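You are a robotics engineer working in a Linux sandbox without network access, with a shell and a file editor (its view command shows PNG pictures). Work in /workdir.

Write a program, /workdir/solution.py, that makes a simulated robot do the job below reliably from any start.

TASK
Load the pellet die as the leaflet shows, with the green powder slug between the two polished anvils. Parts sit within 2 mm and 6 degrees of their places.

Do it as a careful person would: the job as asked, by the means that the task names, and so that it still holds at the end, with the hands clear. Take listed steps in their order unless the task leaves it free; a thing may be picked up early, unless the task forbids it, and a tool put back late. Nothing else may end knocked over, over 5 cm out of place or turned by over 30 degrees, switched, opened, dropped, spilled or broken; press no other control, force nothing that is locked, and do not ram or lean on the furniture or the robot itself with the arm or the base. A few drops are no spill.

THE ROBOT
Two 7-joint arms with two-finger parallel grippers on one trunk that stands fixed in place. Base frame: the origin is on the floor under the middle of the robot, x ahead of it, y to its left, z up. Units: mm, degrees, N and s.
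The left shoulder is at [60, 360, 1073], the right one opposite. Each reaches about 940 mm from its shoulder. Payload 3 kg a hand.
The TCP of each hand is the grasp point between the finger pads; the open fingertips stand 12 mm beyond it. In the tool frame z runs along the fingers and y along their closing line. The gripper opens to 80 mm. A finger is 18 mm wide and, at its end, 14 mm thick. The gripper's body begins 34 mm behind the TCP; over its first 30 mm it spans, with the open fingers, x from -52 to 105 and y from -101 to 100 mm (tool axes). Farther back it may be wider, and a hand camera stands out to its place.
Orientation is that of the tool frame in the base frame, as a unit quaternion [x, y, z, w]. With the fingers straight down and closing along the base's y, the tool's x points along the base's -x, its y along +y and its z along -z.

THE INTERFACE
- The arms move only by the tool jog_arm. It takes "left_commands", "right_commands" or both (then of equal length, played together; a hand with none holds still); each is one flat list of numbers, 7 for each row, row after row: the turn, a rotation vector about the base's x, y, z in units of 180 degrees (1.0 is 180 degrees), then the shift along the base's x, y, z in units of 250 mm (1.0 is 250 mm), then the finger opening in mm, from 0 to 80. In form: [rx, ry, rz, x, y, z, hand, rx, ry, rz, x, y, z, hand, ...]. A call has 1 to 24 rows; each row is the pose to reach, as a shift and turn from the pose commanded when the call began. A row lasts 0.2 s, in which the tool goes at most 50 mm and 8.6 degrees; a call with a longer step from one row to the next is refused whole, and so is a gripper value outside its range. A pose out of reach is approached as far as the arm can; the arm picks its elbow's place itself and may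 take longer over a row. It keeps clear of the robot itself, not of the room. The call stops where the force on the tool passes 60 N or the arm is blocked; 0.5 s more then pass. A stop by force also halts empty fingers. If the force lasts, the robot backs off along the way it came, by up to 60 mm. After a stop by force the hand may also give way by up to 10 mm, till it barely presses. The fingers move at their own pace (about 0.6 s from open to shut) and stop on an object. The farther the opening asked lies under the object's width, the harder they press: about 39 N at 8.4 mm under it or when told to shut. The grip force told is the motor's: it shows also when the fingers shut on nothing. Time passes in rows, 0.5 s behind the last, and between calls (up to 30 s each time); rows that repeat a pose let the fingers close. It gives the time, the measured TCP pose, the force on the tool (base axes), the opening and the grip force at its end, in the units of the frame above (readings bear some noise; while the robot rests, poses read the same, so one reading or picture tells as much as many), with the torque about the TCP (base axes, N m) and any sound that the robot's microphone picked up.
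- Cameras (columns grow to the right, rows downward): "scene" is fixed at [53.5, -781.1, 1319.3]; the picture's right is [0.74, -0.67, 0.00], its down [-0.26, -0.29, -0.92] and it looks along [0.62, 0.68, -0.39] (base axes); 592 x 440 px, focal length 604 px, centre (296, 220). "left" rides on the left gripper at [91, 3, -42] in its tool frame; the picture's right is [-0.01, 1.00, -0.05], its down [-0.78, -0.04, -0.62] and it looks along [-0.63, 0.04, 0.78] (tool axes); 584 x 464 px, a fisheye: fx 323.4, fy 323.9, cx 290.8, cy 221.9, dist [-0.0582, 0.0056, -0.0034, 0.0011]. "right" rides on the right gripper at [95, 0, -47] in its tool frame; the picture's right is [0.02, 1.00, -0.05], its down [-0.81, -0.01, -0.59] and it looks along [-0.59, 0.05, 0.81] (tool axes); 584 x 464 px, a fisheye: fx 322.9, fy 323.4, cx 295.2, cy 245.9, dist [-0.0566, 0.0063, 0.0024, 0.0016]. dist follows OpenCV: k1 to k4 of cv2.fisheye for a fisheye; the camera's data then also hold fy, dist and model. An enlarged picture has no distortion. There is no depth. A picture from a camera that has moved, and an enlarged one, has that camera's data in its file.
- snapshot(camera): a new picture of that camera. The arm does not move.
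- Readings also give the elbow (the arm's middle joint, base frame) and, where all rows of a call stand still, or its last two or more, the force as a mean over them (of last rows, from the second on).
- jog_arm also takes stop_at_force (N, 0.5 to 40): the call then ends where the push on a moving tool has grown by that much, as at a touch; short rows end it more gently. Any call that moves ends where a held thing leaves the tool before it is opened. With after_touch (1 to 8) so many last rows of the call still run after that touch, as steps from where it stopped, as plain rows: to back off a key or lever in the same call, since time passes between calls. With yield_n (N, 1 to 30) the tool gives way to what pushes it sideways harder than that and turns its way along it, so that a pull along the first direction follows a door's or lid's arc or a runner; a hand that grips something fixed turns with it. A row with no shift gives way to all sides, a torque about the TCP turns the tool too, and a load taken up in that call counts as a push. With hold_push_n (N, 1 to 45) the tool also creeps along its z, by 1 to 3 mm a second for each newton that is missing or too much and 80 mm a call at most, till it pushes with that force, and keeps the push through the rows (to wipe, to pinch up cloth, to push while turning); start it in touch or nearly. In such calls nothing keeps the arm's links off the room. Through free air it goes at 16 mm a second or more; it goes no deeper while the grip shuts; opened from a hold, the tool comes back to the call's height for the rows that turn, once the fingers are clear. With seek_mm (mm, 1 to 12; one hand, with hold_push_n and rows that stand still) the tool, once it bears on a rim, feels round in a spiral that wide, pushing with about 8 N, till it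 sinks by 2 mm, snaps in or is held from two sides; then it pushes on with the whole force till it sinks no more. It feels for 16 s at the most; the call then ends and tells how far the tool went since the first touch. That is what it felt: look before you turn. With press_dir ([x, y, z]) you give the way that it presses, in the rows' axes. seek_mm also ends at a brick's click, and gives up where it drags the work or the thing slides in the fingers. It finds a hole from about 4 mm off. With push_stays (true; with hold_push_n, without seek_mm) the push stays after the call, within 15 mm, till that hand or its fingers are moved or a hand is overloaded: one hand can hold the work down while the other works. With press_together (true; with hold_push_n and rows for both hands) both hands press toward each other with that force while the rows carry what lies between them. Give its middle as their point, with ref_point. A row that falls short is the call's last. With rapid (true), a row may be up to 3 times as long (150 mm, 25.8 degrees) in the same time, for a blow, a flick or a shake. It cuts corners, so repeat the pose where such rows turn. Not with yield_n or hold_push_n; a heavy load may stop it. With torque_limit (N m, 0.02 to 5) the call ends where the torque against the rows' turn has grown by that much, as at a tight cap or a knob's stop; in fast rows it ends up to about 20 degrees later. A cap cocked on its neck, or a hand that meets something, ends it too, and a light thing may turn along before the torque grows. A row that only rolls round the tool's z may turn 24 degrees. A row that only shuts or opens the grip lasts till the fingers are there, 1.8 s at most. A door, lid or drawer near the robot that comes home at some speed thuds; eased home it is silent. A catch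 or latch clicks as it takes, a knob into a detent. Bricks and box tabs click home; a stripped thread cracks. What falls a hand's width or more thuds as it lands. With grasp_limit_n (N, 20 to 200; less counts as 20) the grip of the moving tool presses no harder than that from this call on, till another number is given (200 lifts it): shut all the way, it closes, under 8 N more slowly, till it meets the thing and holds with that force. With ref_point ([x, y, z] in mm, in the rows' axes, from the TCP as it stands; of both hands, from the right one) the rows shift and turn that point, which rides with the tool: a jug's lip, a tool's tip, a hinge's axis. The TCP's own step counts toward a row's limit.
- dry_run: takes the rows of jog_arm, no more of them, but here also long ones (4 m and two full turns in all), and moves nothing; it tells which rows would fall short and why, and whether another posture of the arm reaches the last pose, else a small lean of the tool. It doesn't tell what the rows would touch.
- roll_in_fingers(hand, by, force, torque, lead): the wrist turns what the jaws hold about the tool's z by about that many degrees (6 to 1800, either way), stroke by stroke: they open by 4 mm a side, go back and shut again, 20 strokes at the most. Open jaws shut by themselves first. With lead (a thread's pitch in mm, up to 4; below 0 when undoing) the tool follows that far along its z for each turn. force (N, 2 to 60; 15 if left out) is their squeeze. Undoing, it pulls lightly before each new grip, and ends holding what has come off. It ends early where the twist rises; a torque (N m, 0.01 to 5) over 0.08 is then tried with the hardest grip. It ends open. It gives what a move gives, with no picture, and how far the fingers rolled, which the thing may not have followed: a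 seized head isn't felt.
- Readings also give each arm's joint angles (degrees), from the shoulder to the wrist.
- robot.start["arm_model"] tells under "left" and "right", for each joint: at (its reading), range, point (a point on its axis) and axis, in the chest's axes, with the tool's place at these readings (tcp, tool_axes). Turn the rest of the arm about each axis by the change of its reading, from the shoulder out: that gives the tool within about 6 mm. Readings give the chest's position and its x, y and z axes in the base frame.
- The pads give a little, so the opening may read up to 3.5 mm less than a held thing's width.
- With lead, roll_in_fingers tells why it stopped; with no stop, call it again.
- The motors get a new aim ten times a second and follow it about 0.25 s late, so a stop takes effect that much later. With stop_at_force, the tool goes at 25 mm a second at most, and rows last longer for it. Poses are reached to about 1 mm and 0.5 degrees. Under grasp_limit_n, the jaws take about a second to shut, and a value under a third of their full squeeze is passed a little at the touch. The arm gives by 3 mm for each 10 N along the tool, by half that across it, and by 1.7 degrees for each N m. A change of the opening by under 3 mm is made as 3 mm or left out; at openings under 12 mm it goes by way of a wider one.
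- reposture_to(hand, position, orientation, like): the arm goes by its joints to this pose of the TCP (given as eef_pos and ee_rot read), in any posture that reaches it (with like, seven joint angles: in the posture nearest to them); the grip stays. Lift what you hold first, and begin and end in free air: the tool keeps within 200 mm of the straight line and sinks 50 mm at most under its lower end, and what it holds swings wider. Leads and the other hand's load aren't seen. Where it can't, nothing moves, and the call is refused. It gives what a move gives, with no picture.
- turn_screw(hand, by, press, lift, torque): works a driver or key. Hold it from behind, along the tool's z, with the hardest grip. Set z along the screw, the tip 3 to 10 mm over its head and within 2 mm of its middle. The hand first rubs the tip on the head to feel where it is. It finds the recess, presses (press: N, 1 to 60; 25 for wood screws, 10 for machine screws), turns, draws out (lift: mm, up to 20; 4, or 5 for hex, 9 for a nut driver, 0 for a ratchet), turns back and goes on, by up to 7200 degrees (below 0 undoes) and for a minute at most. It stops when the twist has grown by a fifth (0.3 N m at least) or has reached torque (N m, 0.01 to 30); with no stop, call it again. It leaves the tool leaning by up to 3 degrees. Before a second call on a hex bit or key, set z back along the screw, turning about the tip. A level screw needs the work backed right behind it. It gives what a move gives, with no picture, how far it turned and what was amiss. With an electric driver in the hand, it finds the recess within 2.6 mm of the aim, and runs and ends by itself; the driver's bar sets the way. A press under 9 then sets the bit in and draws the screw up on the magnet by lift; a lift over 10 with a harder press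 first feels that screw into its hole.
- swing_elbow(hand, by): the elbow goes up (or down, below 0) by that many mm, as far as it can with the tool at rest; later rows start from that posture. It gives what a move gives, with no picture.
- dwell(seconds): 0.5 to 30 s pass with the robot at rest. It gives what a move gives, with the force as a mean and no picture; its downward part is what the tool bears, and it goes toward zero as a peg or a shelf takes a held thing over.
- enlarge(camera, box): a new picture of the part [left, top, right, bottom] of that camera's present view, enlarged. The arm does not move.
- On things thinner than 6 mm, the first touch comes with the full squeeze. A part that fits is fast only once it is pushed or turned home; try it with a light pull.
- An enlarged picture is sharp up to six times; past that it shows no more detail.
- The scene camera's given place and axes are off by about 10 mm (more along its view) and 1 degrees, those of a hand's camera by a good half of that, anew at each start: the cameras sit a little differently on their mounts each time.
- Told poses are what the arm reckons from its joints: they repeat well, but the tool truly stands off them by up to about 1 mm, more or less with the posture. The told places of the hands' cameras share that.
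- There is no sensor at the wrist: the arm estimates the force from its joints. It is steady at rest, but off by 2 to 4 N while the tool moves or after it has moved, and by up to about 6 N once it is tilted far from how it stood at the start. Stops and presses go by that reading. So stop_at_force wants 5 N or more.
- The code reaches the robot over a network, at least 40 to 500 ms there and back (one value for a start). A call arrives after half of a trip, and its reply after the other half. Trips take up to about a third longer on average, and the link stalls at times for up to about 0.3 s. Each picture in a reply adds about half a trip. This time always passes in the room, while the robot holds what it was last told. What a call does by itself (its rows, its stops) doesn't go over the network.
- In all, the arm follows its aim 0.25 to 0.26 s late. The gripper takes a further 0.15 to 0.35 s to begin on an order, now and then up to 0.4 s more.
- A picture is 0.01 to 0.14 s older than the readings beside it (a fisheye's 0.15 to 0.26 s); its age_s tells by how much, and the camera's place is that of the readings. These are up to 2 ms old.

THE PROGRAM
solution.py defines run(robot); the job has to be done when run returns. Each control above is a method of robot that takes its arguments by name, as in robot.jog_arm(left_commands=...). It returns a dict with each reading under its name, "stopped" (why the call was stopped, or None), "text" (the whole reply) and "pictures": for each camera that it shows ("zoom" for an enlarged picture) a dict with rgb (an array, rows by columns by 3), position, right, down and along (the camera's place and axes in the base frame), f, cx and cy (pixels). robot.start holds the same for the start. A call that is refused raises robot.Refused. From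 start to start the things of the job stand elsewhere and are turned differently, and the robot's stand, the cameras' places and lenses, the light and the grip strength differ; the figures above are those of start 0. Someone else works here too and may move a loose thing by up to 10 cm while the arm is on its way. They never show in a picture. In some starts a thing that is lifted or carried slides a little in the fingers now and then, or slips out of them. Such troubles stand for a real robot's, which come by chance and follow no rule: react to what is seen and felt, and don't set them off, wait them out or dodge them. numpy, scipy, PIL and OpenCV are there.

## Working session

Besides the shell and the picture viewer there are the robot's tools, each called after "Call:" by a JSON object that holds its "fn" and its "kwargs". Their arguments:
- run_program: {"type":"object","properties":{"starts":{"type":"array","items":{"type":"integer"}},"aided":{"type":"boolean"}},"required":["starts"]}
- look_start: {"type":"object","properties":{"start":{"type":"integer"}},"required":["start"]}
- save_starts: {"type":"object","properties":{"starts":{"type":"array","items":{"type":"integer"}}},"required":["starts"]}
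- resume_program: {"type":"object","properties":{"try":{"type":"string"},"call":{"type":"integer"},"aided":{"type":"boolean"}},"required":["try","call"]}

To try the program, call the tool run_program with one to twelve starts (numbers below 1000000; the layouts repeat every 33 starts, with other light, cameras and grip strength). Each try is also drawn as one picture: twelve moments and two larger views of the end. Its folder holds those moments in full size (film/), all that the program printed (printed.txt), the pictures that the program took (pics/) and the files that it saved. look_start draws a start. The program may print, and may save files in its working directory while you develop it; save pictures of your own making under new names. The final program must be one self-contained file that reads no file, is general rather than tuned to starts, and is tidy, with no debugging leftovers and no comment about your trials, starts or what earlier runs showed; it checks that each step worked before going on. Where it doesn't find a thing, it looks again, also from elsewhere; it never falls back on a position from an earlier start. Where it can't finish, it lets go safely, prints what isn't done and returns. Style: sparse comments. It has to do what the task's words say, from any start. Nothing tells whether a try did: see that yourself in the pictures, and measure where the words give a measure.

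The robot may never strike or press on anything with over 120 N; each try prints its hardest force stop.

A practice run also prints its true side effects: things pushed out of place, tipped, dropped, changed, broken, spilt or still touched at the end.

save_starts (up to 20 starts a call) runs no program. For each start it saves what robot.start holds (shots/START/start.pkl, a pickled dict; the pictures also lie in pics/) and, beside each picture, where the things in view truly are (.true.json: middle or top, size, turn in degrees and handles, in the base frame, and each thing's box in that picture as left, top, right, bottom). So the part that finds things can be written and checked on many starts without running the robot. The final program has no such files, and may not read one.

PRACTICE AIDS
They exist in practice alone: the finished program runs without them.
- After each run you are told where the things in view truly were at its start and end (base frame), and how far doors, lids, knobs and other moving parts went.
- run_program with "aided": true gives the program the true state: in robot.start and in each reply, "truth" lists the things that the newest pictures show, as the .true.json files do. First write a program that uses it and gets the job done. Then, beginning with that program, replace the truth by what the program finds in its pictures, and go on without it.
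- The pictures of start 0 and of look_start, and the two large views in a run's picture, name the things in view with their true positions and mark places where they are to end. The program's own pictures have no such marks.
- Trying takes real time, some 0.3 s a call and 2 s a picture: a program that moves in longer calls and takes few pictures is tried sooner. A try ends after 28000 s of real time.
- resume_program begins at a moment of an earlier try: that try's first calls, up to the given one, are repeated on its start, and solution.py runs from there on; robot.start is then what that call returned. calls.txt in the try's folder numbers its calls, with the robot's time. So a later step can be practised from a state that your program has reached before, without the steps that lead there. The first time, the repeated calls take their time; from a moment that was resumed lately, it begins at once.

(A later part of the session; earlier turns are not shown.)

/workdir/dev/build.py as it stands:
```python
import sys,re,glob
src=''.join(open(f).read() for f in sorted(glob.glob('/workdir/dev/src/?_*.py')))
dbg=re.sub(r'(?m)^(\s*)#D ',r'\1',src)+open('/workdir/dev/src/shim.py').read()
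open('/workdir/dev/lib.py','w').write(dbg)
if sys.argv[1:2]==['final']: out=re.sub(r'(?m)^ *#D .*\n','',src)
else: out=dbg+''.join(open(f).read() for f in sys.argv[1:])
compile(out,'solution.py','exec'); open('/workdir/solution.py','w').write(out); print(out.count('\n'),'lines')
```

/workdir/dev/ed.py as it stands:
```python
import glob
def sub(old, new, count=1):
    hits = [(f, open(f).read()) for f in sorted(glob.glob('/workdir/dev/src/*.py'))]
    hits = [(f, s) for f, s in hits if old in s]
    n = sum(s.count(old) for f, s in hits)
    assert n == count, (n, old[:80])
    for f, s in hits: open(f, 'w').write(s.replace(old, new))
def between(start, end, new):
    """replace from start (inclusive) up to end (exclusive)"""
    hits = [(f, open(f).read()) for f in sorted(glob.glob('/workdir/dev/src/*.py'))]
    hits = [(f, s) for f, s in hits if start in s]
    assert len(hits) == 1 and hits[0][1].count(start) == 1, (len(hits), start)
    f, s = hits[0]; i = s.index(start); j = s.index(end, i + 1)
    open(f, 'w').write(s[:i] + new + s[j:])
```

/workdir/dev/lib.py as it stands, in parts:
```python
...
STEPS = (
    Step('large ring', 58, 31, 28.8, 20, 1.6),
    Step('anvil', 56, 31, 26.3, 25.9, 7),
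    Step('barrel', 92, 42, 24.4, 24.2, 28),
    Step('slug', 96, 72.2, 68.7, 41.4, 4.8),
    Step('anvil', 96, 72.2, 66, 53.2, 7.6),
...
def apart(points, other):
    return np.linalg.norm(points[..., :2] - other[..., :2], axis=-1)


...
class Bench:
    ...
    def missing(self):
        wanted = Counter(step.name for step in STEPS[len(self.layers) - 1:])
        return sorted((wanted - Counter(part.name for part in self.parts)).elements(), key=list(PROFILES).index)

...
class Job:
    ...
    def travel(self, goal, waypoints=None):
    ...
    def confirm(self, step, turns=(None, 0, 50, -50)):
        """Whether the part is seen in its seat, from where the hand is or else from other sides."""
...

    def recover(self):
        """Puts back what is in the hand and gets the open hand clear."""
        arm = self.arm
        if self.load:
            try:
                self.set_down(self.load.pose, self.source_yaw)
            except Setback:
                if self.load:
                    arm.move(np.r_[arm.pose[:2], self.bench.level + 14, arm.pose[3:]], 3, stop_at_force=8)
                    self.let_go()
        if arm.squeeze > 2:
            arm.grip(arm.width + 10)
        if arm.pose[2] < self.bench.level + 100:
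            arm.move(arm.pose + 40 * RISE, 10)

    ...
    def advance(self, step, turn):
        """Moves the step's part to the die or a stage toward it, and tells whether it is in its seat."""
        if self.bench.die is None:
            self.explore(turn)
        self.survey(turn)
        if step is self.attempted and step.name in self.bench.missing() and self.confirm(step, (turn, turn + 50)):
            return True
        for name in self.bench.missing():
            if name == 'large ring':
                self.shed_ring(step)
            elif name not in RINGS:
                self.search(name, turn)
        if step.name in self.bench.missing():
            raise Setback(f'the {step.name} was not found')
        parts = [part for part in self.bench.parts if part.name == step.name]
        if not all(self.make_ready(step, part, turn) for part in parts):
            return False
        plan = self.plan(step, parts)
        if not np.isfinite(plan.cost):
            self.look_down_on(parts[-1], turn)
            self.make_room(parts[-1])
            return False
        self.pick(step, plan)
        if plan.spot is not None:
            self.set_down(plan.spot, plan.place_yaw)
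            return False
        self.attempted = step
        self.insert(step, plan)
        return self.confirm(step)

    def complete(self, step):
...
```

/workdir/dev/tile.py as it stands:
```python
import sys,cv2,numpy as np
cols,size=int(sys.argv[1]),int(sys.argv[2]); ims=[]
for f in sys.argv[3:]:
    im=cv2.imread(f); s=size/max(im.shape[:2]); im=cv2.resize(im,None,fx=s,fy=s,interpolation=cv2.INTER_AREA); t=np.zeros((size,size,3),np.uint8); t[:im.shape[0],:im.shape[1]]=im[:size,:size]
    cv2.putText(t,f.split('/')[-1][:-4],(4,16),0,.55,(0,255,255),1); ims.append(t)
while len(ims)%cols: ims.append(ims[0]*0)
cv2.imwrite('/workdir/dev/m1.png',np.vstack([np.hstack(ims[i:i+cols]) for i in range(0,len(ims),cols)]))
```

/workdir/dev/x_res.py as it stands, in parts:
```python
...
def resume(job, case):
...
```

Call:
{"fn": "run_program", "kwargs": {"starts": [417,418,419,420,421,422]}}

```text
start 417: the program ran to its end; ended at 390 s after 299 calls; force stops 0; side effects: none; picture: runs/085_start417/film.png
truly, at the start (base frame, mm): die foot middle [666.0, -117.0, 869.0], turned -45.0 degrees; large seal ring middle [632.0, 221.0, 872.0], turned 8.0 degrees; polished anvil middle [707.0, 88.0, 871.0], turned -43.0 degrees; die barrel middle [719.0, 200.0, 888.0], turned 18.0 degrees; green powder slug middle [644.0, 81.0, 868.0], turned -41.0 degrees; polished anvil middle [618.0, 12.0, 871.0], turned -91.0 degrees; long plunger middle [713.0, 29.0, 889.0], turned -8.0 degrees; small seal ring middle [634.0, 143.0, 873.0], turned 18.0 degrees; die leaflet middle [705.0, -423.0, 985.0], turned -90.0 degrees; die parts board middle [669.0, 114.0, 863.0], turned -90.0 degrees; chalk suspension tube middle [879.0, -254.0, 906.0], turned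 -90.0 degrees; chalk suspension tube middle [880.0, -332.0, 906.0], turned -90.0 degrees; balance tare button middle [852.0, 111.0, 904.0], slid to -0.0 (shut 0.0, open 3.0)
truly, at the end (base frame, mm): die foot middle [666.0, -117.0, 869.0], turned -45.0 degrees; large seal ring middle [660.0, -124.0, 876.0], turned -61.0 degrees; die barrel middle [660.0, -124.0, 904.0], turned 74.0 degrees; long plunger middle [660.0, -124.0, 953.0], turned -12.0 degrees; small seal ring middle [660.0, -124.0, 933.0], turned 21.0 degrees; die leaflet middle [705.0, -423.0, 985.0], turned -90.0 degrees
truly, parts that move: balance tare button slides from 0 (shut) to 3 (open) mm: -0 at the start, -0 to -0 on the way, -0 at the end; balance power switch turns from -7 (shut) to 7 (open) degrees: -7 at the start, -7 to -7 on the way, -7 at the end; hot plate stirrer heat dial turns from 0 (shut) to 240 (open) degrees: 46.8 at the start, 46.8 to 46.8 on the way, 46.8 at the end; balance pan slides from -1 (shut) to 6 (open) mm: 0 at the start, 0 to 0 on the way, 0 at the end; main bench first top drawer slides from 0 (shut) to 370 (open) mm: 0 at the start, 0 to 0 on the way, 0 at the end; hot plate stirrer power switch turns from -7 (shut) to 7 (open) degrees: -7 at the start, -7 to -7 on the way, -7 at the end; hot plate stirrer speed dial turns from 0 (shut) to 240 (open) degrees: 28 at the start, 28 to 28 on the way, 28 at the end
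Trying again: the barrel slipped out of the fingers.
The die is loaded.

start 418: the program ran to its end; ended at 434 s after 267 calls; force stops 0; side effects: none; picture: runs/085_start418/film.png
truly, at the start (base frame, mm): die foot middle [763.0, -168.0, 859.0], turned 71.0 degrees; large seal ring middle [749.0, 159.0, 865.0], turned 179.0 degrees; polished anvil middle [736.0, 23.0, 862.0], turned -170.0 degrees; die barrel middle [826.0, 171.0, 878.0], turned -35.0 degrees; green powder slug middle [741.0, -82.0, 860.0], turned -122.0 degrees; polished anvil middle [816.0, -19.0, 862.0], turned -60.0 degrees; long plunger middle [813.0, -67.0, 879.0], turned 119.0 degrees; small seal ring middle [748.0, 77.0, 865.0], turned -162.0 degrees; die parts board middle [791.0, 46.0, 855.0], turned -91.0 degrees; die leaflet middle [780.0, -465.0, 976.0], turned -88.0 degrees
truly, at the end (base frame, mm): die foot middle [763.0, -168.0, 859.0], turned 71.0 degrees; large seal ring middle [771.0, -172.0, 866.0], turned 149.0 degrees; polished anvil middle [771.0, -171.0, 878.0], turned -168.0 degrees; die barrel middle [772.0, -171.0, 893.0], turned -37.0 degrees; green powder slug middle [772.0, -171.0, 892.0], turned -128.0 degrees; polished anvil middle [772.0, -171.0, 906.0], turned -61.0 degrees; long plunger middle [772.0, -171.0, 940.0], turned 89.0 degrees; small seal ring middle [772.0, -171.0, 920.0], turned 157.0 degrees
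truly, parts that move: balance tare button slides from 0 (shut) to 3 (open) mm: -0 at the start, -0 to -0 on the way, -0 at the end; balance power switch turns from -7 (shut) to 7 (open) degrees: -7 at the start, -7 to -7 on the way, -7 at the end; hot plate stirrer heat dial turns from 0 (shut) to 240 (open) degrees: 12.9 at the start, 12.9 to 12.9 on the way, 12.9 at the end; hot plate stirrer power switch turns from -7 (shut) to 7 (open) degrees: -7 at the start, -7 to -7 on the way, -7 at the end; balance pan slides from -1 (shut) to 6 (open) mm: 0 at the start, 0 to 0 on the way, 0 at the end; hot plate stirrer speed dial turns from 0 (shut) to 240 (open) degrees: 225 at the start, 225 to 225 on the way, 225 at the end; main bench first top drawer slides from 0 (shut) to 370 (open) mm: 0 at the start, 0 to 0 on the way, 0 at the end
The die is loaded.

start 419: the program ran to its end; ended at 664 s after 429 calls; force stops 0; side effects: none; picture: runs/085_start419/film.png
truly, at the start (base frame, mm): die foot middle [767.0, -126.0, 858.0], turned 119.0 degrees; large seal ring middle [734.0, 231.0, 863.0], turned -8.0 degrees; polished anvil middle [813.0, 91.0, 860.0], turned 119.0 degrees; die barrel middle [796.0, 225.0, 877.0], turned 26.0 degrees; green powder slug middle [743.0, 55.0, 858.0], turned 148.0 degrees; polished anvil middle [779.0, 17.0, 860.0], turned -59.0 degrees; long plunger middle [844.0, 33.0, 878.0], turned -164.0 degrees; small seal ring middle [748.0, 147.0, 863.0], turned 173.0 degrees; die leaflet middle [833.0, -402.0, 975.0], turned -89.0 degrees; die parts board middle [793.0, 122.0, 853.0], turned -81.0 degrees; chalk suspension tube middle [992.0, -241.0, 892.0], turned -89.0 degrees; chalk suspension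 tube middle [993.0, -313.0, 892.0], turned -89.0 degrees; yellow tube rack middle [993.0, -330.0, 865.0], turned -89.0 degrees
truly, at the end (base frame, mm): die foot middle [767.0, -126.0, 858.0], turned 119.0 degrees; large seal ring middle [774.0, -122.0, 865.0], turned -152.0 degrees; die barrel middle [775.0, -121.0, 892.0], turned 26.0 degrees; long plunger middle [775.0, -122.0, 939.0], turned -166.0 degrees; small seal ring middle [775.0, -122.0, 919.0], turned 169.0 degrees
truly, parts that move: balance tare button slides from 0 (shut) to 3 (open) mm: -0 at the start, -0 to -0 on the way, -0 at the end; hot plate stirrer heat dial turns from 0 (shut) to 240 (open) degrees: 128.4 at the start, 128.4 to 128.4 on the way, 128.4 at the end; balance power switch turns from -7 (shut) to 7 (open) degrees: -7 at the start, -7 to -7 on the way, -7 at the end; hot plate stirrer power switch turns from -7 (shut) to 7 (open) degrees: -7 at the start, -7 to -7 on the way, -7 at the end; balance pan slides from -1 (shut) to 6 (open) mm: 0 at the start, 0 to 0 on the way, 0 at the end; hot plate stirrer speed dial turns from 0 (shut) to 240 (open) degrees: 38.7 at the start, 38.7 to 38.7 on the way, 38.7 at the end; main bench first top drawer slides from 0 (shut) to 370 (open) mm: 0 at the start, 0 to 0 on the way, 0 at the end
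Trying again: the slug is not where it was seen.
Trying again: the small ring slipped out of the fingers.
Trying again: the small ring slipped out of the fingers.
Trying again: the small ring slipped out of the fingers.
Trying again: the small ring slipped out of the fingers.
The die is loaded.

start 420: the program ran to its end; ended at 415 s after 283 calls; force stops 0; side effects: none; picture: runs/085_start420/film.png
truly, at the start (base frame, mm): die foot middle [695.0, -267.0, 870.0], turned 130.0 degrees; large seal ring middle [740.0, 98.0, 876.0], turned -24.0 degrees; polished anvil middle [781.0, -85.0, 873.0], turned 150.0 degrees; die barrel middle [819.0, 72.0, 890.0], turned 1.0 degrees; green powder slug middle [723.0, -73.0, 871.0], turned -117.0 degrees; polished anvil middle [699.0, -126.0, 873.0], turned 167.0 degrees; long plunger middle [799.0, -117.0, 891.0], turned 162.0 degrees; small seal ring middle [730.0, 13.0, 876.0], turned 160.0 degrees; die parts board middle [766.0, -24.0, 865.0], turned -97.0 degrees; balance power switch middle [950.0, 66.0, 905.0], turned to -7.0 degrees (shut -7.0, open 7.0); die leaflet middle [732.0, -555.0, 986.0], turned -94.0 degrees; balance tare button middle [938.0, -79.0, 906.0], slid to -0.0 (shut 0.0, open 3.0); chalk suspension tube middle [902.0, -417.0, 902.0], turned -94.0 degrees; 500 gram weight middle [651.0, 28.0, 673.0], turned -94.0 degrees; chalk suspension tube middle [896.0, -487.0, 902.0], turned -94.0 degrees
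truly, at the end (base frame, mm): die foot middle [695.0, -267.0, 870.0], turned 131.0 degrees; large seal ring middle [702.0, -261.0, 878.0], turned 4.0 degrees; polished anvil middle [702.0, -261.0, 920.0], turned 154.0 degrees; die barrel middle [702.0, -261.0, 906.0], turned -34.0 degrees; green powder slug middle [702.0, -261.0, 905.0], turned -116.0 degrees; polished anvil middle [702.0, -261.0, 890.0], turned 164.0 degrees; long plunger middle [702.0, -261.0, 955.0], turned 163.0 degrees; small seal ring middle [702.0, -260.0, 934.0], turned 134.0 degrees
truly, parts that move: balance power switch turns from -7 (shut) to 7 (open) degrees: -7 at the start, -7 to -7 on the way, -7 at the end; balance tare button slides from 0 (shut) to 3 (open) mm: -0 at the start, -0 to -0 on the way, -0 at the end; hot plate stirrer heat dial turns from 0 (shut) to 240 (open) degrees: 131.3 at the start, 131.3 to 131.3 on the way, 131.3 at the end; balance pan slides from -1 (shut) to 6 (open) mm: 0.1 at the start, 0.1 to 0.1 on the way, 0.1 at the end; hot plate stirrer power switch turns from -7 (shut) to 7 (open) degrees: -7 at the start, -7 to -7 on the way, -7 at the end; hot plate stirrer speed dial turns from 0 (shut) to 240 (open) degrees: 93.1 at the start, 93.1 to 93.1 on the way, 93.1 at the end; main bench first top drawer slides from 0 (shut) to 370 (open) mm: 73.7 at the start, 73.7 to 73.7 on the way, 73.7 at the end
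The die is loaded.

start 421: the program ran to its end; ended at 521 s after 361 calls; force stops 0; side effects: none; picture: runs/085_start421/film.png
truly, at the start (base frame, mm): die foot middle [748.0, -158.0, 868.0], turned -2.0 degrees; large seal ring middle [687.0, 171.0, 874.0], turned -165.0 degrees; polished anvil middle [713.0, 27.0, 871.0], turned -33.0 degrees; die barrel middle [752.0, 190.0, 886.0], turned 40.0 degrees; green powder slug middle [797.0, 58.0, 869.0], turned -159.0 degrees; polished anvil middle [738.0, -38.0, 871.0], turned 63.0 degrees; long plunger middle [823.0, 2.0, 887.0], turned -122.0 degrees; small seal ring middle [712.0, 92.0, 874.0], turned -163.0 degrees; die parts board middle [759.0, 74.0, 864.0], turned -73.0 degrees; die leaflet middle [801.0, -456.0, 986.0], turned -91.0 degrees; balance power switch middle [966.0, 202.0, 903.0], turned to -7.0 degrees (shut -7.0, open 7.0)
truly, at the end (base frame, mm): die foot middle [748.0, -158.0, 868.0], turned -2.0 degrees; large seal ring middle [748.0, -167.0, 874.0], turned 161.0 degrees; die barrel middle [748.0, -166.0, 899.0], turned 40.0 degrees; polished anvil middle [748.0, -166.0, 911.0], turned 61.0 degrees; long plunger middle [748.0, -166.0, 941.0], turned -121.0 degrees; small seal ring middle [748.0, -166.0, 923.0], turned -176.0 degrees
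truly, parts that move: balance power switch turns from -7 (shut) to 7 (open) degrees: -7 at the start, -7 to -7 on the way, -7 at the end; balance tare button slides from 0 (shut) to 3 (open) mm: -0 at the start, -0 to -0 on the way, -0 at the end; hot plate stirrer heat dial turns from 0 (shut) to 240 (open) degrees: 91.3 at the start, 91.3 to 91.3 on the way, 91.3 at the end; hot plate stirrer power switch turns from -7 (shut) to 7 (open) degrees: -7 at the start, -7 to -7 on the way, -7 at the end; hot plate stirrer speed dial turns from 0 (shut) to 240 (open) degrees: 105.1 at the start, 105.1 to 105.1 on the way, 105.1 at the end; balance pan slides from -1 (shut) to 6 (open) mm: 0 at the start, 0 to 0 on the way, 0 at the end; main bench first top drawer slides from 0 (shut) to 370 (open) mm: 0 at the start, 0 to 0 on the way, 0 at the end
Trying again: the large ring is not between the fingers.
Trying again: the large ring lies otherwise than it seemed.
Trying again: the large ring slipped out of the fingers.
Trying again: the large ring lies otherwise than it seemed.
The die is loaded.

start 422: the program ran to its end; ended at 369 s after 253 calls; force stops 0; side effects: none; picture: runs/085_start422/film.png
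truly, at the start (base frame, mm): die foot middle [791.0, -34.0, 863.0], turned -118.0 degrees; large seal ring middle [752.0, 314.0, 867.0], turned 13.0 degrees; polished anvil middle [764.0, 180.0, 865.0], turned -47.0 degrees; die barrel middle [823.0, 343.0, 881.0], turned -72.0 degrees; green powder slug middle [788.0, 109.0, 863.0], turned -100.0 degrees; polished anvil middle [836.0, 166.0, 865.0], turned 26.0 degrees; long plunger middle [880.0, 121.0, 882.0], turned 61.0 degrees; small seal ring middle [763.0, 232.0, 867.0], turned -172.0 degrees; die leaflet middle [853.0, -326.0, 980.0], turned -87.0 degrees
truly, at the end (base frame, mm): die foot middle [791.0, -34.0, 863.0], turned -118.0 degrees; large seal ring middle [783.0, -30.0, 869.0], turned -27.0 degrees; die barrel middle [783.0, -30.0, 896.0], turned -76.0 degrees; long plunger middle [783.0, -30.0, 941.0], turned 64.0 degrees; small seal ring middle [783.0, -30.0, 922.0], turned 176.0 degrees
truly, parts that move: balance tare button slides from 0 (shut) to 3 (open) mm: -0 at the start, -0 to -0 on the way, -0 at the end; balance power switch turns from -7 (shut) to 7 (open) degrees: -7 at the start, -7 to -7 on the way, -7 at the end; hot plate stirrer heat dial turns from 0 (shut) to 240 (open) degrees: 54.3 at the start, 54.3 to 54.3 on the way, 54.3 at the end; hot plate stirrer power switch turns from -7 (shut) to 7 (open) degrees: -7 at the start, -7 to -7 on the way, -7 at the end; balance pan slides from -1 (shut) to 6 (open) mm: 0 at the start, 0 to 0 on the way, 0 at the end; hot plate stirrer speed dial turns from 0 (shut) to 240 (open) degrees: 70.3 at the start, 70.3 to 70.3 on the way, 70.3 at the end; main bench first top drawer slides from 0 (shut) to 370 (open) mm: 0 at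 the start, 0 to 0 on the way, 0 at the end
Trying again: the large ring slipped out of the fingers.
The die is loaded.
```

Call:
{"fn": "run_program", "kwargs": {"starts": [423,424,425,426,427,428]}}

```text
start 423: the program ran to its end; ended at 391 s after 259 calls; force stops 0; side effects: none; picture: runs/086_start423/film.png
truly, at the start (base frame, mm): die foot middle [707.0, -104.0, 871.0], turned 115.0 degrees; large seal ring middle [726.0, 236.0, 877.0], turned -22.0 degrees; polished anvil middle [724.0, 111.0, 874.0], turned -153.0 degrees; die barrel middle [809.0, 249.0, 890.0], turned 25.0 degrees; green powder slug middle [802.0, 79.0, 872.0], turned 43.0 degrees; polished anvil middle [708.0, 55.0, 874.0], turned -126.0 degrees; long plunger middle [813.0, 27.0, 891.0], turned -77.0 degrees; small seal ring middle [723.0, 164.0, 877.0], turned 163.0 degrees; die leaflet middle [749.0, -386.0, 988.0], turned -94.0 degrees; die parts board middle [764.0, 134.0, 867.0], turned -93.0 degrees
truly, at the end (base frame, mm): die foot middle [707.0, -104.0, 871.0], turned 115.0 degrees; large seal ring middle [716.0, -100.0, 878.0], turned 11.0 degrees; die barrel middle [716.0, -100.0, 905.0], turned 22.0 degrees; long plunger middle [716.0, -100.0, 950.0], turned -81.0 degrees; small seal ring middle [716.0, -100.0, 931.0], turned 147.0 degrees
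truly, parts that move: balance tare button slides from 0 (shut) to 3 (open) mm: -0 at the start, -0 to -0 on the way, -0 at the end; balance power switch turns from -7 (shut) to 7 (open) degrees: -7 at the start, -7 to -7 on the way, -7 at the end; hot plate stirrer heat dial turns from 0 (shut) to 240 (open) degrees: 54.2 at the start, 54.2 to 54.2 on the way, 54.2 at the end; hot plate stirrer power switch turns from -7 (shut) to 7 (open) degrees: -7 at the start, -7 to -7 on the way, -7 at the end; balance pan slides from -1 (shut) to 6 (open) mm: 0 at the start, 0 to 0 on the way, 0 at the end; hot plate stirrer speed dial turns from 0 (shut) to 240 (open) degrees: 206.4 at the start, 206.4 to 206.4 on the way, 206.4 at the end; main bench first top drawer slides from 0 (shut) to 370 (open) mm: 0 at the start, 0 to 0 on the way, 0 at the end
Trying again: the small ring slipped out of the fingers.
The die is loaded.

start 424: the program ran to its end; ended at 246 s after 185 calls; force stops 0; side effects: none; picture: runs/086_start424/film.png
truly, at the start (base frame, mm): die foot middle [742.0, -2.0, 863.0], turned -24.0 degrees; large seal ring middle [774.0, 346.0, 870.0], turned -159.0 degrees; polished anvil middle [754.0, 198.0, 867.0], turned -5.0 degrees; die barrel middle [852.0, 352.0, 882.0], turned 9.0 degrees; green powder slug middle [848.0, 177.0, 865.0], turned -68.0 degrees; polished anvil middle [746.0, 122.0, 867.0], turned -115.0 degrees; long plunger middle [823.0, 124.0, 883.0], turned -101.0 degrees; small seal ring middle [768.0, 271.0, 870.0], turned -9.0 degrees; die parts board middle [803.0, 240.0, 861.0], turned -94.0 degrees; die leaflet middle [816.0, -302.0, 981.0], turned -89.0 degrees
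truly, at the end (base frame, mm): die foot middle [742.0, -2.0, 863.0], turned -24.0 degrees; large seal ring middle [738.0, -9.0, 870.0], turned -169.0 degrees; polished anvil middle [754.0, 198.0, 867.0], turned -5.0 degrees; die barrel middle [853.0, 351.0, 882.0], turned 8.0 degrees; green powder slug middle [848.0, 176.0, 865.0], turned -69.0 degrees; polished anvil middle [746.0, 122.0, 867.0], turned -115.0 degrees; long plunger middle [824.0, 123.0, 883.0], turned -101.0 degrees; small seal ring middle [769.0, 270.0, 870.0], turned -9.0 degrees
truly, parts that move: balance tare button slides from 0 (shut) to 3 (open) mm: -0 at the start, -0 to -0 on the way, -0 at the end; balance power switch turns from -7 (shut) to 7 (open) degrees: -7 at the start, -7 to -7 on the way, -7 at the end; hot plate stirrer heat dial turns from 0 (shut) to 240 (open) degrees: 65 at the start, 65 to 65 on the way, 65 at the end; hot plate stirrer power switch turns from -7 (shut) to 7 (open) degrees: -7 at the start, -7 to -7 on the way, -7 at the end; balance pan slides from -1 (shut) to 6 (open) mm: 0 at the start, 0 to 0 on the way, 0 at the end; hot plate stirrer speed dial turns from 0 (shut) to 240 (open) degrees: 124.8 at the start, 124.8 to 124.8 on the way, 124.8 at the end; main bench first top drawer slides from 0 (shut) to 370 (open) mm: 0 at the start, 0 to 0 on the way, 0 at the end
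Trying again: the large ring slipped out of the fingers.
Trying again: the hand met something on its way down.
Trying again: the hand met something on its way down.
Trying again: the hand met something on its way down.
Trying again: the hand met something on its way down.
Trying again: the hand met something on its way down.
Trying again: the hand met something on its way down.
Trying again: the hand met something on its way down.
Trying again: the hand met something on its way down.
Not put in: large ring, anvil, barrel, slug, anvil, plunger, small ring.

start 425: the program ran to its end; ended at 491 s after 269 calls; force stops 0; side effects: none; picture: runs/086_start425/film.png
truly, at the start (base frame, mm): die foot middle [646.0, -54.0, 873.0], turned -89.0 degrees; large seal ring middle [677.0, 265.0, 879.0], turned -11.0 degrees; polished anvil middle [709.0, 88.0, 876.0], turned -72.0 degrees; die barrel middle [741.0, 242.0, 893.0], turned 64.0 degrees; green powder slug middle [649.0, 122.0, 874.0], turned 66.0 degrees; polished anvil middle [597.0, 59.0, 876.0], turned 108.0 degrees; long plunger middle [693.0, 57.0, 895.0], turned 174.0 degrees; small seal ring middle [656.0, 190.0, 879.0], turned -25.0 degrees; die leaflet middle [668.0, -384.0, 989.0], turned -95.0 degrees; die parts board middle [688.0, 150.0, 869.0], turned -105.0 degrees; chalk suspension tube middle [832.0, -323.0, 906.0], turned -96.0 degrees; balance power switch middle [923.0, 230.0, 904.0], turned to -7.0 degrees (shut -7.0, open 7.0); settled oxide tube middle [824.0, -394.0, 906.0], turned -96.0 degrees; chalk suspension tube middle [839.0, -252.0, 906.0], turned -96.0 degrees; wax tube middle [820.0, -429.0, 906.0], turned -96.0 degrees; yellow tube rack middle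 [830.0, -341.0, 879.0], turned -96.0 degrees
truly, at the end (base frame, mm): die foot middle [646.0, -54.0, 873.0], turned -89.0 degrees; large seal ring middle [636.0, -54.0, 881.0], turned -163.0 degrees; die barrel middle [637.0, -55.0, 910.0], turned 62.0 degrees; long plunger middle [637.0, -54.0, 959.0], turned 172.0 degrees; small seal ring middle [636.0, -54.0, 938.0], turned -36.0 degrees; die leaflet middle [668.0, -384.0, 989.0], turned -95.0 degrees
truly, parts that move: balance power switch turns from -7 (shut) to 7 (open) degrees: -7 at the start, -7 to -7 on the way, -7 at the end; balance tare button slides from 0 (shut) to 3 (open) mm: -0 at the start, -0 to -0 on the way, -0 at the end; hot plate stirrer heat dial turns from 0 (shut) to 240 (open) degrees: 238.2 at the start, 238.2 to 238.2 on the way, 238.2 at the end; hot plate stirrer power switch turns from -7 (shut) to 7 (open) degrees: -7 at the start, -7 to -7 on the way, -7 at the end; hot plate stirrer speed dial turns from 0 (shut) to 240 (open) degrees: 201.9 at the start, 201.9 to 201.9 on the way, 201.9 at the end; balance pan slides from -1 (shut) to 6 (open) mm: -0 at the start, -0 to -0 on the way, -0 at the end; main bench first top drawer slides from 0 (shut) to 370 (open) mm: 0 at the start, 0 to 0 on the way, 0 at the end
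The die is loaded.

start 426: the program ran to its end; ended at 583 s after 308 calls; force stops 0; side effects: none; picture: runs/086_start426/film.png
truly, at the start (base frame, mm): die foot middle [651.0, -136.0, 872.0], turned 76.0 degrees; large seal ring middle [722.0, 224.0, 876.0], turned 2.0 degrees; polished anvil middle [701.0, 88.0, 874.0], turned -37.0 degrees; die barrel middle [801.0, 213.0, 891.0], turned 23.0 degrees; green powder slug middle [706.0, -1.0, 872.0], turned 32.0 degrees; polished anvil middle [797.0, 69.0, 874.0], turned 143.0 degrees; long plunger middle [784.0, 6.0, 892.0], turned -92.0 degrees; small seal ring middle [718.0, 139.0, 876.0], turned -172.0 degrees; die leaflet middle [704.0, -429.0, 988.0], turned -93.0 degrees; die parts board middle [758.0, 105.0, 866.0], turned -93.0 degrees; chalk suspension tube middle [884.0, -353.0, 902.0], turned -93.0 degrees; chalk suspension tube middle [888.0, -285.0, 902.0], turned -93.0 degrees; settled oxide tube middle [880.0, -421.0, 902.0], turned -93.0 degrees; wax tube middle [878.0, -455.0, 902.0], turned -93.0 degrees; yellow tube rack middle [883.0, -370.0, 877.0], turned -93.0 degrees
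truly, at the end (base frame, mm): die foot middle [651.0, -136.0, 872.0], turned 76.0 degrees; large seal ring middle [660.0, -139.0, 880.0], turned -1.0 degrees; die barrel middle [660.0, -138.0, 909.0], turned 19.0 degrees; long plunger middle [660.0, -138.0, 958.0], turned -91.0 degrees; small seal ring middle [660.0, -138.0, 937.0], turned -158.0 degrees; die leaflet middle [704.0, -429.0, 988.0], turned -93.0 degrees
truly, parts that move: balance tare button slides from 0 (shut) to 3 (open) mm: -0 at the start, -0 to -0 on the way, -0 at the end; balance power switch turns from -7 (shut) to 7 (open) degrees: -7 at the start, -7 to -7 on the way, -7 at the end; hot plate stirrer heat dial turns from 0 (shut) to 240 (open) degrees: 227.1 at the start, 227.1 to 227.1 on the way, 227.1 at the end; hot plate stirrer power switch turns from -7 (shut) to 7 (open) degrees: -7 at the start, -7 to -7 on the way, -7 at the end; hot plate stirrer speed dial turns from 0 (shut) to 240 (open) degrees: 176.3 at the start, 176.3 to 176.3 on the way, 176.3 at the end; balance pan slides from -1 (shut) to 6 (open) mm: 0 at the start, 0 to 0 on the way, 0 at the end; main bench first top drawer slides from 0 (shut) to 370 (open) mm: 0 at the start, 0 to 0 on the way, 0 at the end
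Trying again: the large ring is not where it was seen.
The die is loaded.

start 427: the program ran to its end; ended at 601 s after 369 calls; force stops 0; side effects: none; picture: runs/086_start427/film.png
truly, at the start (base frame, mm): die foot middle [756.0, 2.0, 872.0], turned -108.0 degrees; large seal ring middle [729.0, 350.0, 876.0], turned 10.0 degrees; polished anvil middle [725.0, 194.0, 874.0], turned -83.0 degrees; die barrel middle [804.0, 352.0, 890.0], turned 52.0 degrees; green powder slug middle [825.0, 202.0, 872.0], turned 176.0 degrees; polished anvil middle [756.0, 117.0, 874.0], turned -91.0 degrees; long plunger middle [831.0, 137.0, 891.0], turned 163.0 degrees; small seal ring middle [742.0, 265.0, 876.0], turned -171.0 degrees; die leaflet middle [831.0, -283.0, 989.0], turned -87.0 degrees; die parts board middle [789.0, 239.0, 867.0], turned -81.0 degrees
truly, at the end (base frame, mm): die foot middle [756.0, 2.0, 872.0], turned -108.0 degrees; large seal ring middle [747.0, 5.0, 879.0], turned 31.0 degrees; die barrel middle [747.0, 5.0, 905.0], turned 50.0 degrees; long plunger middle [747.0, 5.0, 951.0], turned 159.0 degrees; small seal ring middle [747.0, 5.0, 932.0], turned 171.0 degrees
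truly, parts that move: balance tare button slides from 0 (shut) to 3 (open) mm: -0 at the start, -0 to -0 on the way, -0 at the end; hot plate stirrer heat dial turns from 0 (shut) to 240 (open) degrees: 193.4 at the start, 193.4 to 193.4 on the way, 193.4 at the end; balance power switch turns from -7 (shut) to 7 (open) degrees: -7 at the start, -7 to -7 on the way, -7 at the end; hot plate stirrer power switch turns from -7 (shut) to 7 (open) degrees: -7 at the start, -7 to -7 on the way, -7 at the end; balance pan slides from -1 (shut) to 6 (open) mm: 0 at the start, 0 to 0 on the way, 0 at the end; hot plate stirrer speed dial turns from 0 (shut) to 240 (open) degrees: 237 at the start, 237 to 237 on the way, 237 at the end; main bench first top drawer slides from 0 (shut) to 370 (open) mm: 0 at the start, 0 to 0 on the way, 0 at the end
Trying again: the large ring is not where it was seen.
The die is loaded.

start 428: the program ran to its end; ended at 515 s after 335 calls; force stops 0; side effects: none; picture: runs/086_start428/film.png
truly, at the start (base frame, mm): die foot middle [799.0, -72.0, 874.0], turned 177.0 degrees; large seal ring middle [764.0, 287.0, 879.0], turned 11.0 degrees; polished anvil middle [757.0, 154.0, 877.0], turned 43.0 degrees; die barrel middle [827.0, 286.0, 893.0], turned 89.0 degrees; green powder slug middle [737.0, 52.0, 874.0], turned -32.0 degrees; polished anvil middle [813.0, 121.0, 877.0], turned -167.0 degrees; long plunger middle [835.0, 46.0, 895.0], turned 102.0 degrees; small seal ring middle [758.0, 205.0, 879.0], turned -2.0 degrees; die parts board middle [794.0, 170.0, 869.0], turned -95.0 degrees; die leaflet middle [851.0, -352.0, 990.0], turned -82.0 degrees
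truly, at the end (base frame, mm): die foot middle [799.0, -71.0, 874.0], turned 177.0 degrees; large seal ring middle [800.0, -62.0, 882.0], turned 73.0 degrees; die barrel middle [799.0, -62.0, 910.0], turned 89.0 degrees; long plunger middle [800.0, -62.0, 958.0], turned 111.0 degrees; small seal ring middle [800.0, -62.0, 938.0], turned -6.0 degrees
truly, parts that move: balance tare button slides from 0 (shut) to 3 (open) mm: -0 at the start, -0 to -0 on the way, -0 at the end; hot plate stirrer heat dial turns from 0 (shut) to 240 (open) degrees: 124.4 at the start, 124.4 to 124.4 on the way, 124.4 at the end; balance power switch turns from -7 (shut) to 7 (open) degrees: -7 at the start, -7 to -7 on the way, -7 at the end; hot plate stirrer power switch turns from -7 (shut) to 7 (open) degrees: -7 at the start, -7 to -7 on the way, -7 at the end; hot plate stirrer speed dial turns from 0 (shut) to 240 (open) degrees: 56.1 at the start, 56.1 to 56.1 on the way, 56.1 at the end; balance pan slides from -1 (shut) to 6 (open) mm: -0 at the start, -0 to -0 on the way, -0 at the end; main bench first top drawer slides from 0 (shut) to 370 (open) mm: 0 at the start, 0 to 0 on the way, 0 at the end
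The die is loaded.
```

View /workdir/runs/086_start424/film.png

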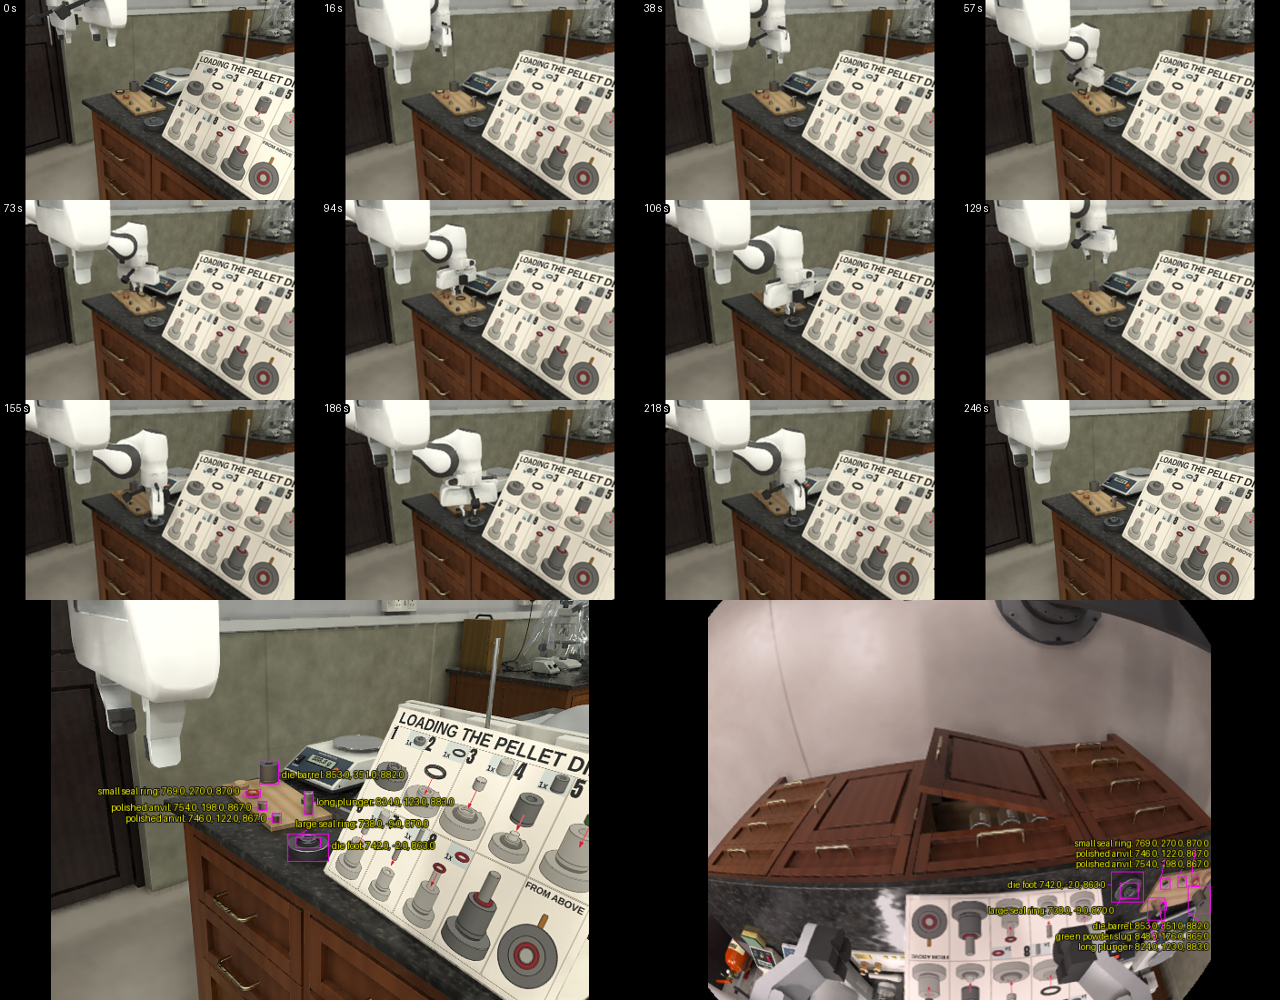

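```bash
cd /workdir && cp solution.py dev/solution_086.py && sed -n 1,100p runs/086_start424/calls.txt | cut -c1-150; ls runs/086_start424/pics | grep png | sort -n | tr '\n' ' '; cat dev/x_res.py dev/x_a.py
```

```text
1 2.4 s jog_arm
2 3.4 s jog_arm
3 5.2 s jog_arm
4 5.3 s enlarge
5 5.5 s enlarge
6 7.4 s jog_arm
7 7.5 s enlarge
8 7.7 s enlarge
9 9.4 s jog_arm
10 10.4 s jog_arm
11 10.5 s snapshot
12 12.9 s jog_arm
13 13.9 s jog_arm
14 14.0 s snapshot
15 16.1 s jog_arm
16 17.1 s jog_arm
17 17.2 s snapshot
18 19.5 s jog_arm
19 20.5 s jog_arm
20 20.6 s snapshot
21 26.6 s jog_arm
22 28.4 s jog_arm
23 28.5 s snapshot
24 28.7 s enlarge
25 30.6 s jog_arm
26 31.6 s jog_arm
27 31.7 s snapshot
28 31.9 s enlarge
29 33.7 s jog_arm
30 34.7 s jog_arm
31 34.8 s snapshot
32 35.1 s enlarge
33 37.8 s jog_arm
34 38.8 s jog_arm
35 38.9 s snapshot
36 40.4 s jog_arm
37 41.4 s jog_arm
38 41.5 s snapshot
39 45.1 s jog_arm
40 46.1 s jog_arm
41 46.2 s enlarge
42 47.6 s jog_arm
43 49.0 s jog_arm
44 50.6 s jog_arm
45 53.8 s jog_arm
46 55.2 s jog_arm
47 56.6 s jog_arm
48 57.9 s jog_arm
49 57.9 s enlarge
50 61.4 s jog_arm
51 62.4 s jog_arm
52 62.5 s enlarge
53 64.1 s jog_arm
54 65.8 s jog_arm
55 68.0 s jog_arm
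56 69.6 s jog_arm
57 69.7 s enlarge
58 72.4 s jog_arm
59 73.4 s jog_arm
60 73.5 s enlarge
61 77.0 s jog_arm
62 78.4 s jog_arm
63 79.8 s jog_arm
64 82.2 s jog_arm
65 85.2 s jog_arm
66 86.2 s jog_arm
67 87.2 s jog_arm
68 87.3 s snapshot
69 88.8 s jog_arm
70 89.8 s jog_arm
71 89.9 s snapshot
72 94.1 s jog_arm
73 95.1 s jog_arm
74 95.2 s enlarge
75 96.6 s jog_arm
76 98.2 s jog_arm
77 100.6 s jog_arm
78 102.2 s jog_arm
79 102.3 s enlarge
80 106.4 s jog_arm
81 106.5 s enlarge
82 108.5 s jog_arm
83 112.1 s jog_arm
84 113.1 s jog_arm
85 113.2 s snapshot
86 114.8 s jog_arm
87 115.8 s jog_arm
88 115.8 s snapshot
89 121.7 s jog_arm
90 122.7 s jog_arm
91 122.8 s enlarge
92 124.2 s jog_arm
93 125.7 s jog_arm
94 127.1 s jog_arm
95 129.5 s jog_arm
96 130.5 s jog_arm
97 130.6 s snapshot
98 132.1 s jog_arm
99 133.1 s jog_arm
100 134.1 s jog_arm
000_left.png 000_right.png 000_scene.png 005_zoom.png 006_zoom.png 008_zoom.png 009_zoom.png 013_left.png 016_left.png 020_left.png 023_left.png 027_left.png 028_zoom.png 031_left.png 033_zoom.png 036_left.png 037_zoom.png 041_left.png 044_left.png 048_zoom.png 058_zoom.png 062_zoom.png 068_zoom.png 072_zoom.png 082_left.png 085_left.png 089_zoom.png 095_zoom.png 098_zoom.png 103_left.png 106_left.png 110_zoom.png 117_left.png 122_left.png 126_zoom.png 133_left.png 136_left.png 140_zoom.png 146_left.png 150_left.png 154_zoom.png 161_left.png 164_left.png 168_zoom.png 175_left.png 178_left.png 181_zoom.png 188_left.png 191_left.png 196_zoom.png 203_left.png 207_left.png 210_zoom.png _CASES = {410: (0, [(738, 174), (731, 101)], None), 407: (0, [(744, 340), (740, 263)], None), 342: (6, [(661, 260), (671, 178)], None), 346: (4, [(666, 145), (675, 63)], (756, -143)), 248: (4, [(641, 268), (642, 188)], (680, -50))}
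def resume(job, case):
    n, posts, lead = _CASES[case]; b = job.bench
    low = min(job.arms, key=lambda a: a.pose[2]); job.arm = low
    low.pose[3] = low.measured()[3]
    low.move(np.r_[low.pose[:2], max(low.pose[2], 1060), low.pose[3:]], opening=80); job.travel(low.rest); job.arm = None
    b.layers += [(s.name, s.seat) for s in STEPS[:n]]
    job.explore(0)
    for name, p in zip(RINGS, posts): b.posts[name] = (np.r_[p, 0] - b.board) @ b.board_axes * [1, 1, 0]
    if lead: b.laid_at = [np.r_[lead, b.level]]
    return n
def finish(job, n):
    print([s.name for s in itertools.dropwhile(job.complete, STEPS[n:])]); job.travel(job.arm.rest)
def experiment(job):
    resume(job, 410)
    for turn in (0, 0, 0, 25, -25):
        try:
            if job.advance(STEPS[0], turn): print('DONE'); break
        except Setback as e: say('SETBACK', e); print(e); job.recover()
    job.travel(job.arm.rest)
```

```bash
cd /workdir && P=runs/086_start424/pics && python3 dev/tile.py 3 400 $P/095_zoom.png $P/098_zoom.png $P/110_zoom.png
```

```text
(no output)
```

View /workdir/dev/m1.png

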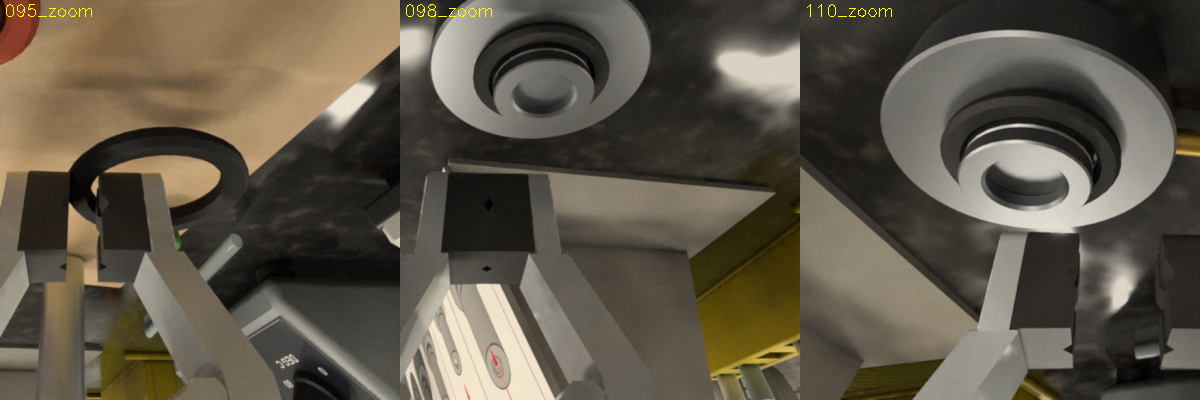

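```bash
cd /workdir/dev && python3 - <<'EOF'
from ed import *
sub("""        if step is self.attempted and step.name in self.bench.missing() and self.confirm(step, (turn, turn + 50)):
            return True
""", """        if self.fell_into_place(step, turn):
            return True
""")
sub("""    def recover(self):
""", '''    def fell_into_place(self, step, turn):
        """Whether a part that got lost on its way, or is seen on the die's axis, lies in its seat."""
        bench = self.bench
        on_axis = [part for part in bench.parts if part.name == step.name and apart(part.pose, bench.die) < 6]
        bench.parts = [part for part in bench.parts if part not in on_axis]
        lost = step is self.attempted and step.name in bench.missing()
        if (on_axis or lost) and self.confirm(step, (turn, turn + 50)):
            return True
        if step.name in bench.missing():
            bench.parts += on_axis
        return False

    def recover(self):
''')
EOF
cd /workdir && python3 dev/build.py
```

```text
1874 lines
```

Call:
{"fn": "run_program", "kwargs": {"starts": [424], "aided": true}}

```text
start 424: the program ran to its end; ended at 377 s after 264 calls; force stops 0; side effects: none; picture: runs/087_start424/film.png
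truly, at the start (base frame, mm): die foot middle [742.0, -2.0, 863.0], turned -24.0 degrees; large seal ring middle [774.0, 346.0, 870.0], turned -159.0 degrees; polished anvil middle [754.0, 198.0, 867.0], turned -5.0 degrees; die barrel middle [852.0, 352.0, 882.0], turned 9.0 degrees; green powder slug middle [848.0, 177.0, 865.0], turned -68.0 degrees; polished anvil middle [746.0, 122.0, 867.0], turned -115.0 degrees; long plunger middle [823.0, 124.0, 883.0], turned -101.0 degrees; small seal ring middle [768.0, 271.0, 870.0], turned -9.0 degrees; die parts board middle [803.0, 240.0, 861.0], turned -94.0 degrees; die leaflet middle [816.0, -302.0, 981.0], turned -89.0 degrees
truly, at the end (base frame, mm): die foot middle [742.0, -2.0, 863.0], turned -27.0 degrees; large seal ring middle [739.0, -10.0, 870.0], turned -160.0 degrees; die barrel middle [738.0, -9.0, 894.0], turned 4.0 degrees; long plunger middle [738.0, -9.0, 937.0], turned -104.0 degrees; small seal ring middle [738.0, -9.0, 919.0], turned -6.0 degrees
truly, parts that move: balance tare button slides from 0 (shut) to 3 (open) mm: -0 at the start, -0 to -0 on the way, -0 at the end; balance power switch turns from -7 (shut) to 7 (open) degrees: -7 at the start, -7 to -7 on the way, -7 at the end; hot plate stirrer heat dial turns from 0 (shut) to 240 (open) degrees: 65 at the start, 65 to 65 on the way, 65 at the end; hot plate stirrer power switch turns from -7 (shut) to 7 (open) degrees: -7 at the start, -7 to -7 on the way, -7 at the end; balance pan slides from -1 (shut) to 6 (open) mm: 0 at the start, 0 to 0 on the way, 0 at the end; hot plate stirrer speed dial turns from 0 (shut) to 240 (open) degrees: 124.8 at the start, 124.8 to 124.8 on the way, 124.8 at the end; main bench first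 top drawer slides from 0 (shut) to 370 (open) mm: 0 at the start, 0 to 0 on the way, 0 at the end
Trying again: the large ring is not where it was seen.
The die is loaded.
```

```bash
cd /workdir && sed -i '1s/_CASES = {/_CASES = {424: (0, [(774, 346), (768, 271)], None), /' dev/x_res.py && cat > dev/x_a.py <<'EOF'
def experiment(job):
    resume(job, 424)
    print([job.complete(s) for s in STEPS[:2]])
    job.travel(job.arm.rest)
EOF
python3 dev/build.py dev/x_res.py dev/x_a.py
```

```text
1891 lines
```

Call:
{"fn": "resume_program", "kwargs": {"try": "086_start424", "call": 83, "aided": true}}

```text
start 424: the program ran to its end; ended at 199 s after 70 calls; force stops 0; side effects: none; picture: runs/088_start424/film.png
truly, at the start (base frame, mm): die foot middle [742.0, -2.0, 863.0], turned -24.0 degrees; large seal ring middle [774.0, 346.0, 870.0], turned -159.0 degrees; polished anvil middle [754.0, 198.0, 867.0], turned -5.0 degrees; die barrel middle [852.0, 352.0, 882.0], turned 9.0 degrees; green powder slug middle [848.0, 177.0, 865.0], turned -68.0 degrees; polished anvil middle [746.0, 122.0, 867.0], turned -115.0 degrees; long plunger middle [823.0, 124.0, 883.0], turned -101.0 degrees; small seal ring middle [768.0, 271.0, 870.0], turned -9.0 degrees; die parts board middle [803.0, 240.0, 861.0], turned -94.0 degrees; die leaflet middle [816.0, -302.0, 981.0], turned -89.0 degrees
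truly, at the end (base frame, mm): die foot middle [742.0, -2.0, 863.0], turned -24.0 degrees; large seal ring middle [738.0, -9.0, 870.0], turned -169.0 degrees; polished anvil middle [754.0, 198.0, 867.0], turned -5.0 degrees; die barrel middle [853.0, 351.0, 882.0], turned 8.0 degrees; green powder slug middle [848.0, 176.0, 865.0], turned -69.0 degrees; polished anvil middle [739.0, -9.0, 881.0], turned -117.0 degrees; long plunger middle [824.0, 123.0, 883.0], turned -101.0 degrees; small seal ring middle [769.0, 270.0, 870.0], turned -9.0 degrees
truly, parts that move: balance tare button slides from 0 (shut) to 3 (open) mm: -0 at the start, -0 to -0 on the way, -0 at the end; balance power switch turns from -7 (shut) to 7 (open) degrees: -7 at the start, -7 to -7 on the way, -7 at the end; hot plate stirrer heat dial turns from 0 (shut) to 240 (open) degrees: 65 at the start, 65 to 65 on the way, 65 at the end; hot plate stirrer power switch turns from -7 (shut) to 7 (open) degrees: -7 at the start, -7 to -7 on the way, -7 at the end; balance pan slides from -1 (shut) to 6 (open) mm: 0 at the start, 0 to 0 on the way, 0 at the end; hot plate stirrer speed dial turns from 0 (shut) to 240 (open) degrees: 124.8 at the start, 124.8 to 124.8 on the way, 124.8 at the end; main bench first top drawer slides from 0 (shut) to 370 (open) mm: 0 at the start, 0 to 0 on the way, 0 at the end
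[True, True]
```

```bash
cd /workdir && python3 dev/build.py final && awk 'length>120' solution.py | wc -l; grep -n "#" solution.py; grep -n -i "truth\|open(\|pickle\|say(\|print(" solution.py; python3 - <<'EOF'
import ast,re
src=open('/workdir/solution.py').read(); t=ast.parse(src)
names=[n.name for n in ast.walk(t) if isinstance(n,(ast.FunctionDef,ast.ClassDef))]+[x.id for n in t.body if isinstance(n,ast.Assign) for tg in n.targets for x in ast.walk(tg) if isinstance(x,ast.Name)]+[(a.asname or a.name) for n in t.body if isinstance(n,(ast.Import,ast.ImportFrom)) for a in n.names]
print('unused:',[n for n in set(names) if len(re.findall(r'\b'+re.escape(n)+r'\b',src))<2])
EOF
md5sum solution.py
```

```text
1786 lines
0
32:# Outlines as (radius, height) at nominal size; their common scale is measured.
50:# From this tilt on, one side of the large ring stands clear of its post.
55:# Heights of the part's underside over the foot's: when looked at, at first touch, when let go and
56:# when seated. tips is the height of the fingertips over the part's underside.
76:# Straight edges of one shut finger, in tool axes.
82:# Boxes (low corner, high corner) in tool axes, mirrored in y.
90:# The wrist's boxes have their x toward the shoulder.
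633:# The ways in which a ring that has fallen is looked for: level, then tilted toward all sides.
636:# How far beyond the board's ends and sides a lost part is looked for.
994:# Holds on a fallen part: how far along it, and how far the fingers are turned off its axis.
1017:    # Moving about
1087:    # Looking
1249:    # Planning
1387:    # Handling
1768:                print(f'Trying again: {trouble}.')
1778:        print(f'Not put in: {", ".join(left)}.' if left else 'The die is loaded.')
1782:            print(f'The hand may not be clear: {trouble}.')
unused: []
0ae302275047efdb939de60d107ce3b4  solution.py
```

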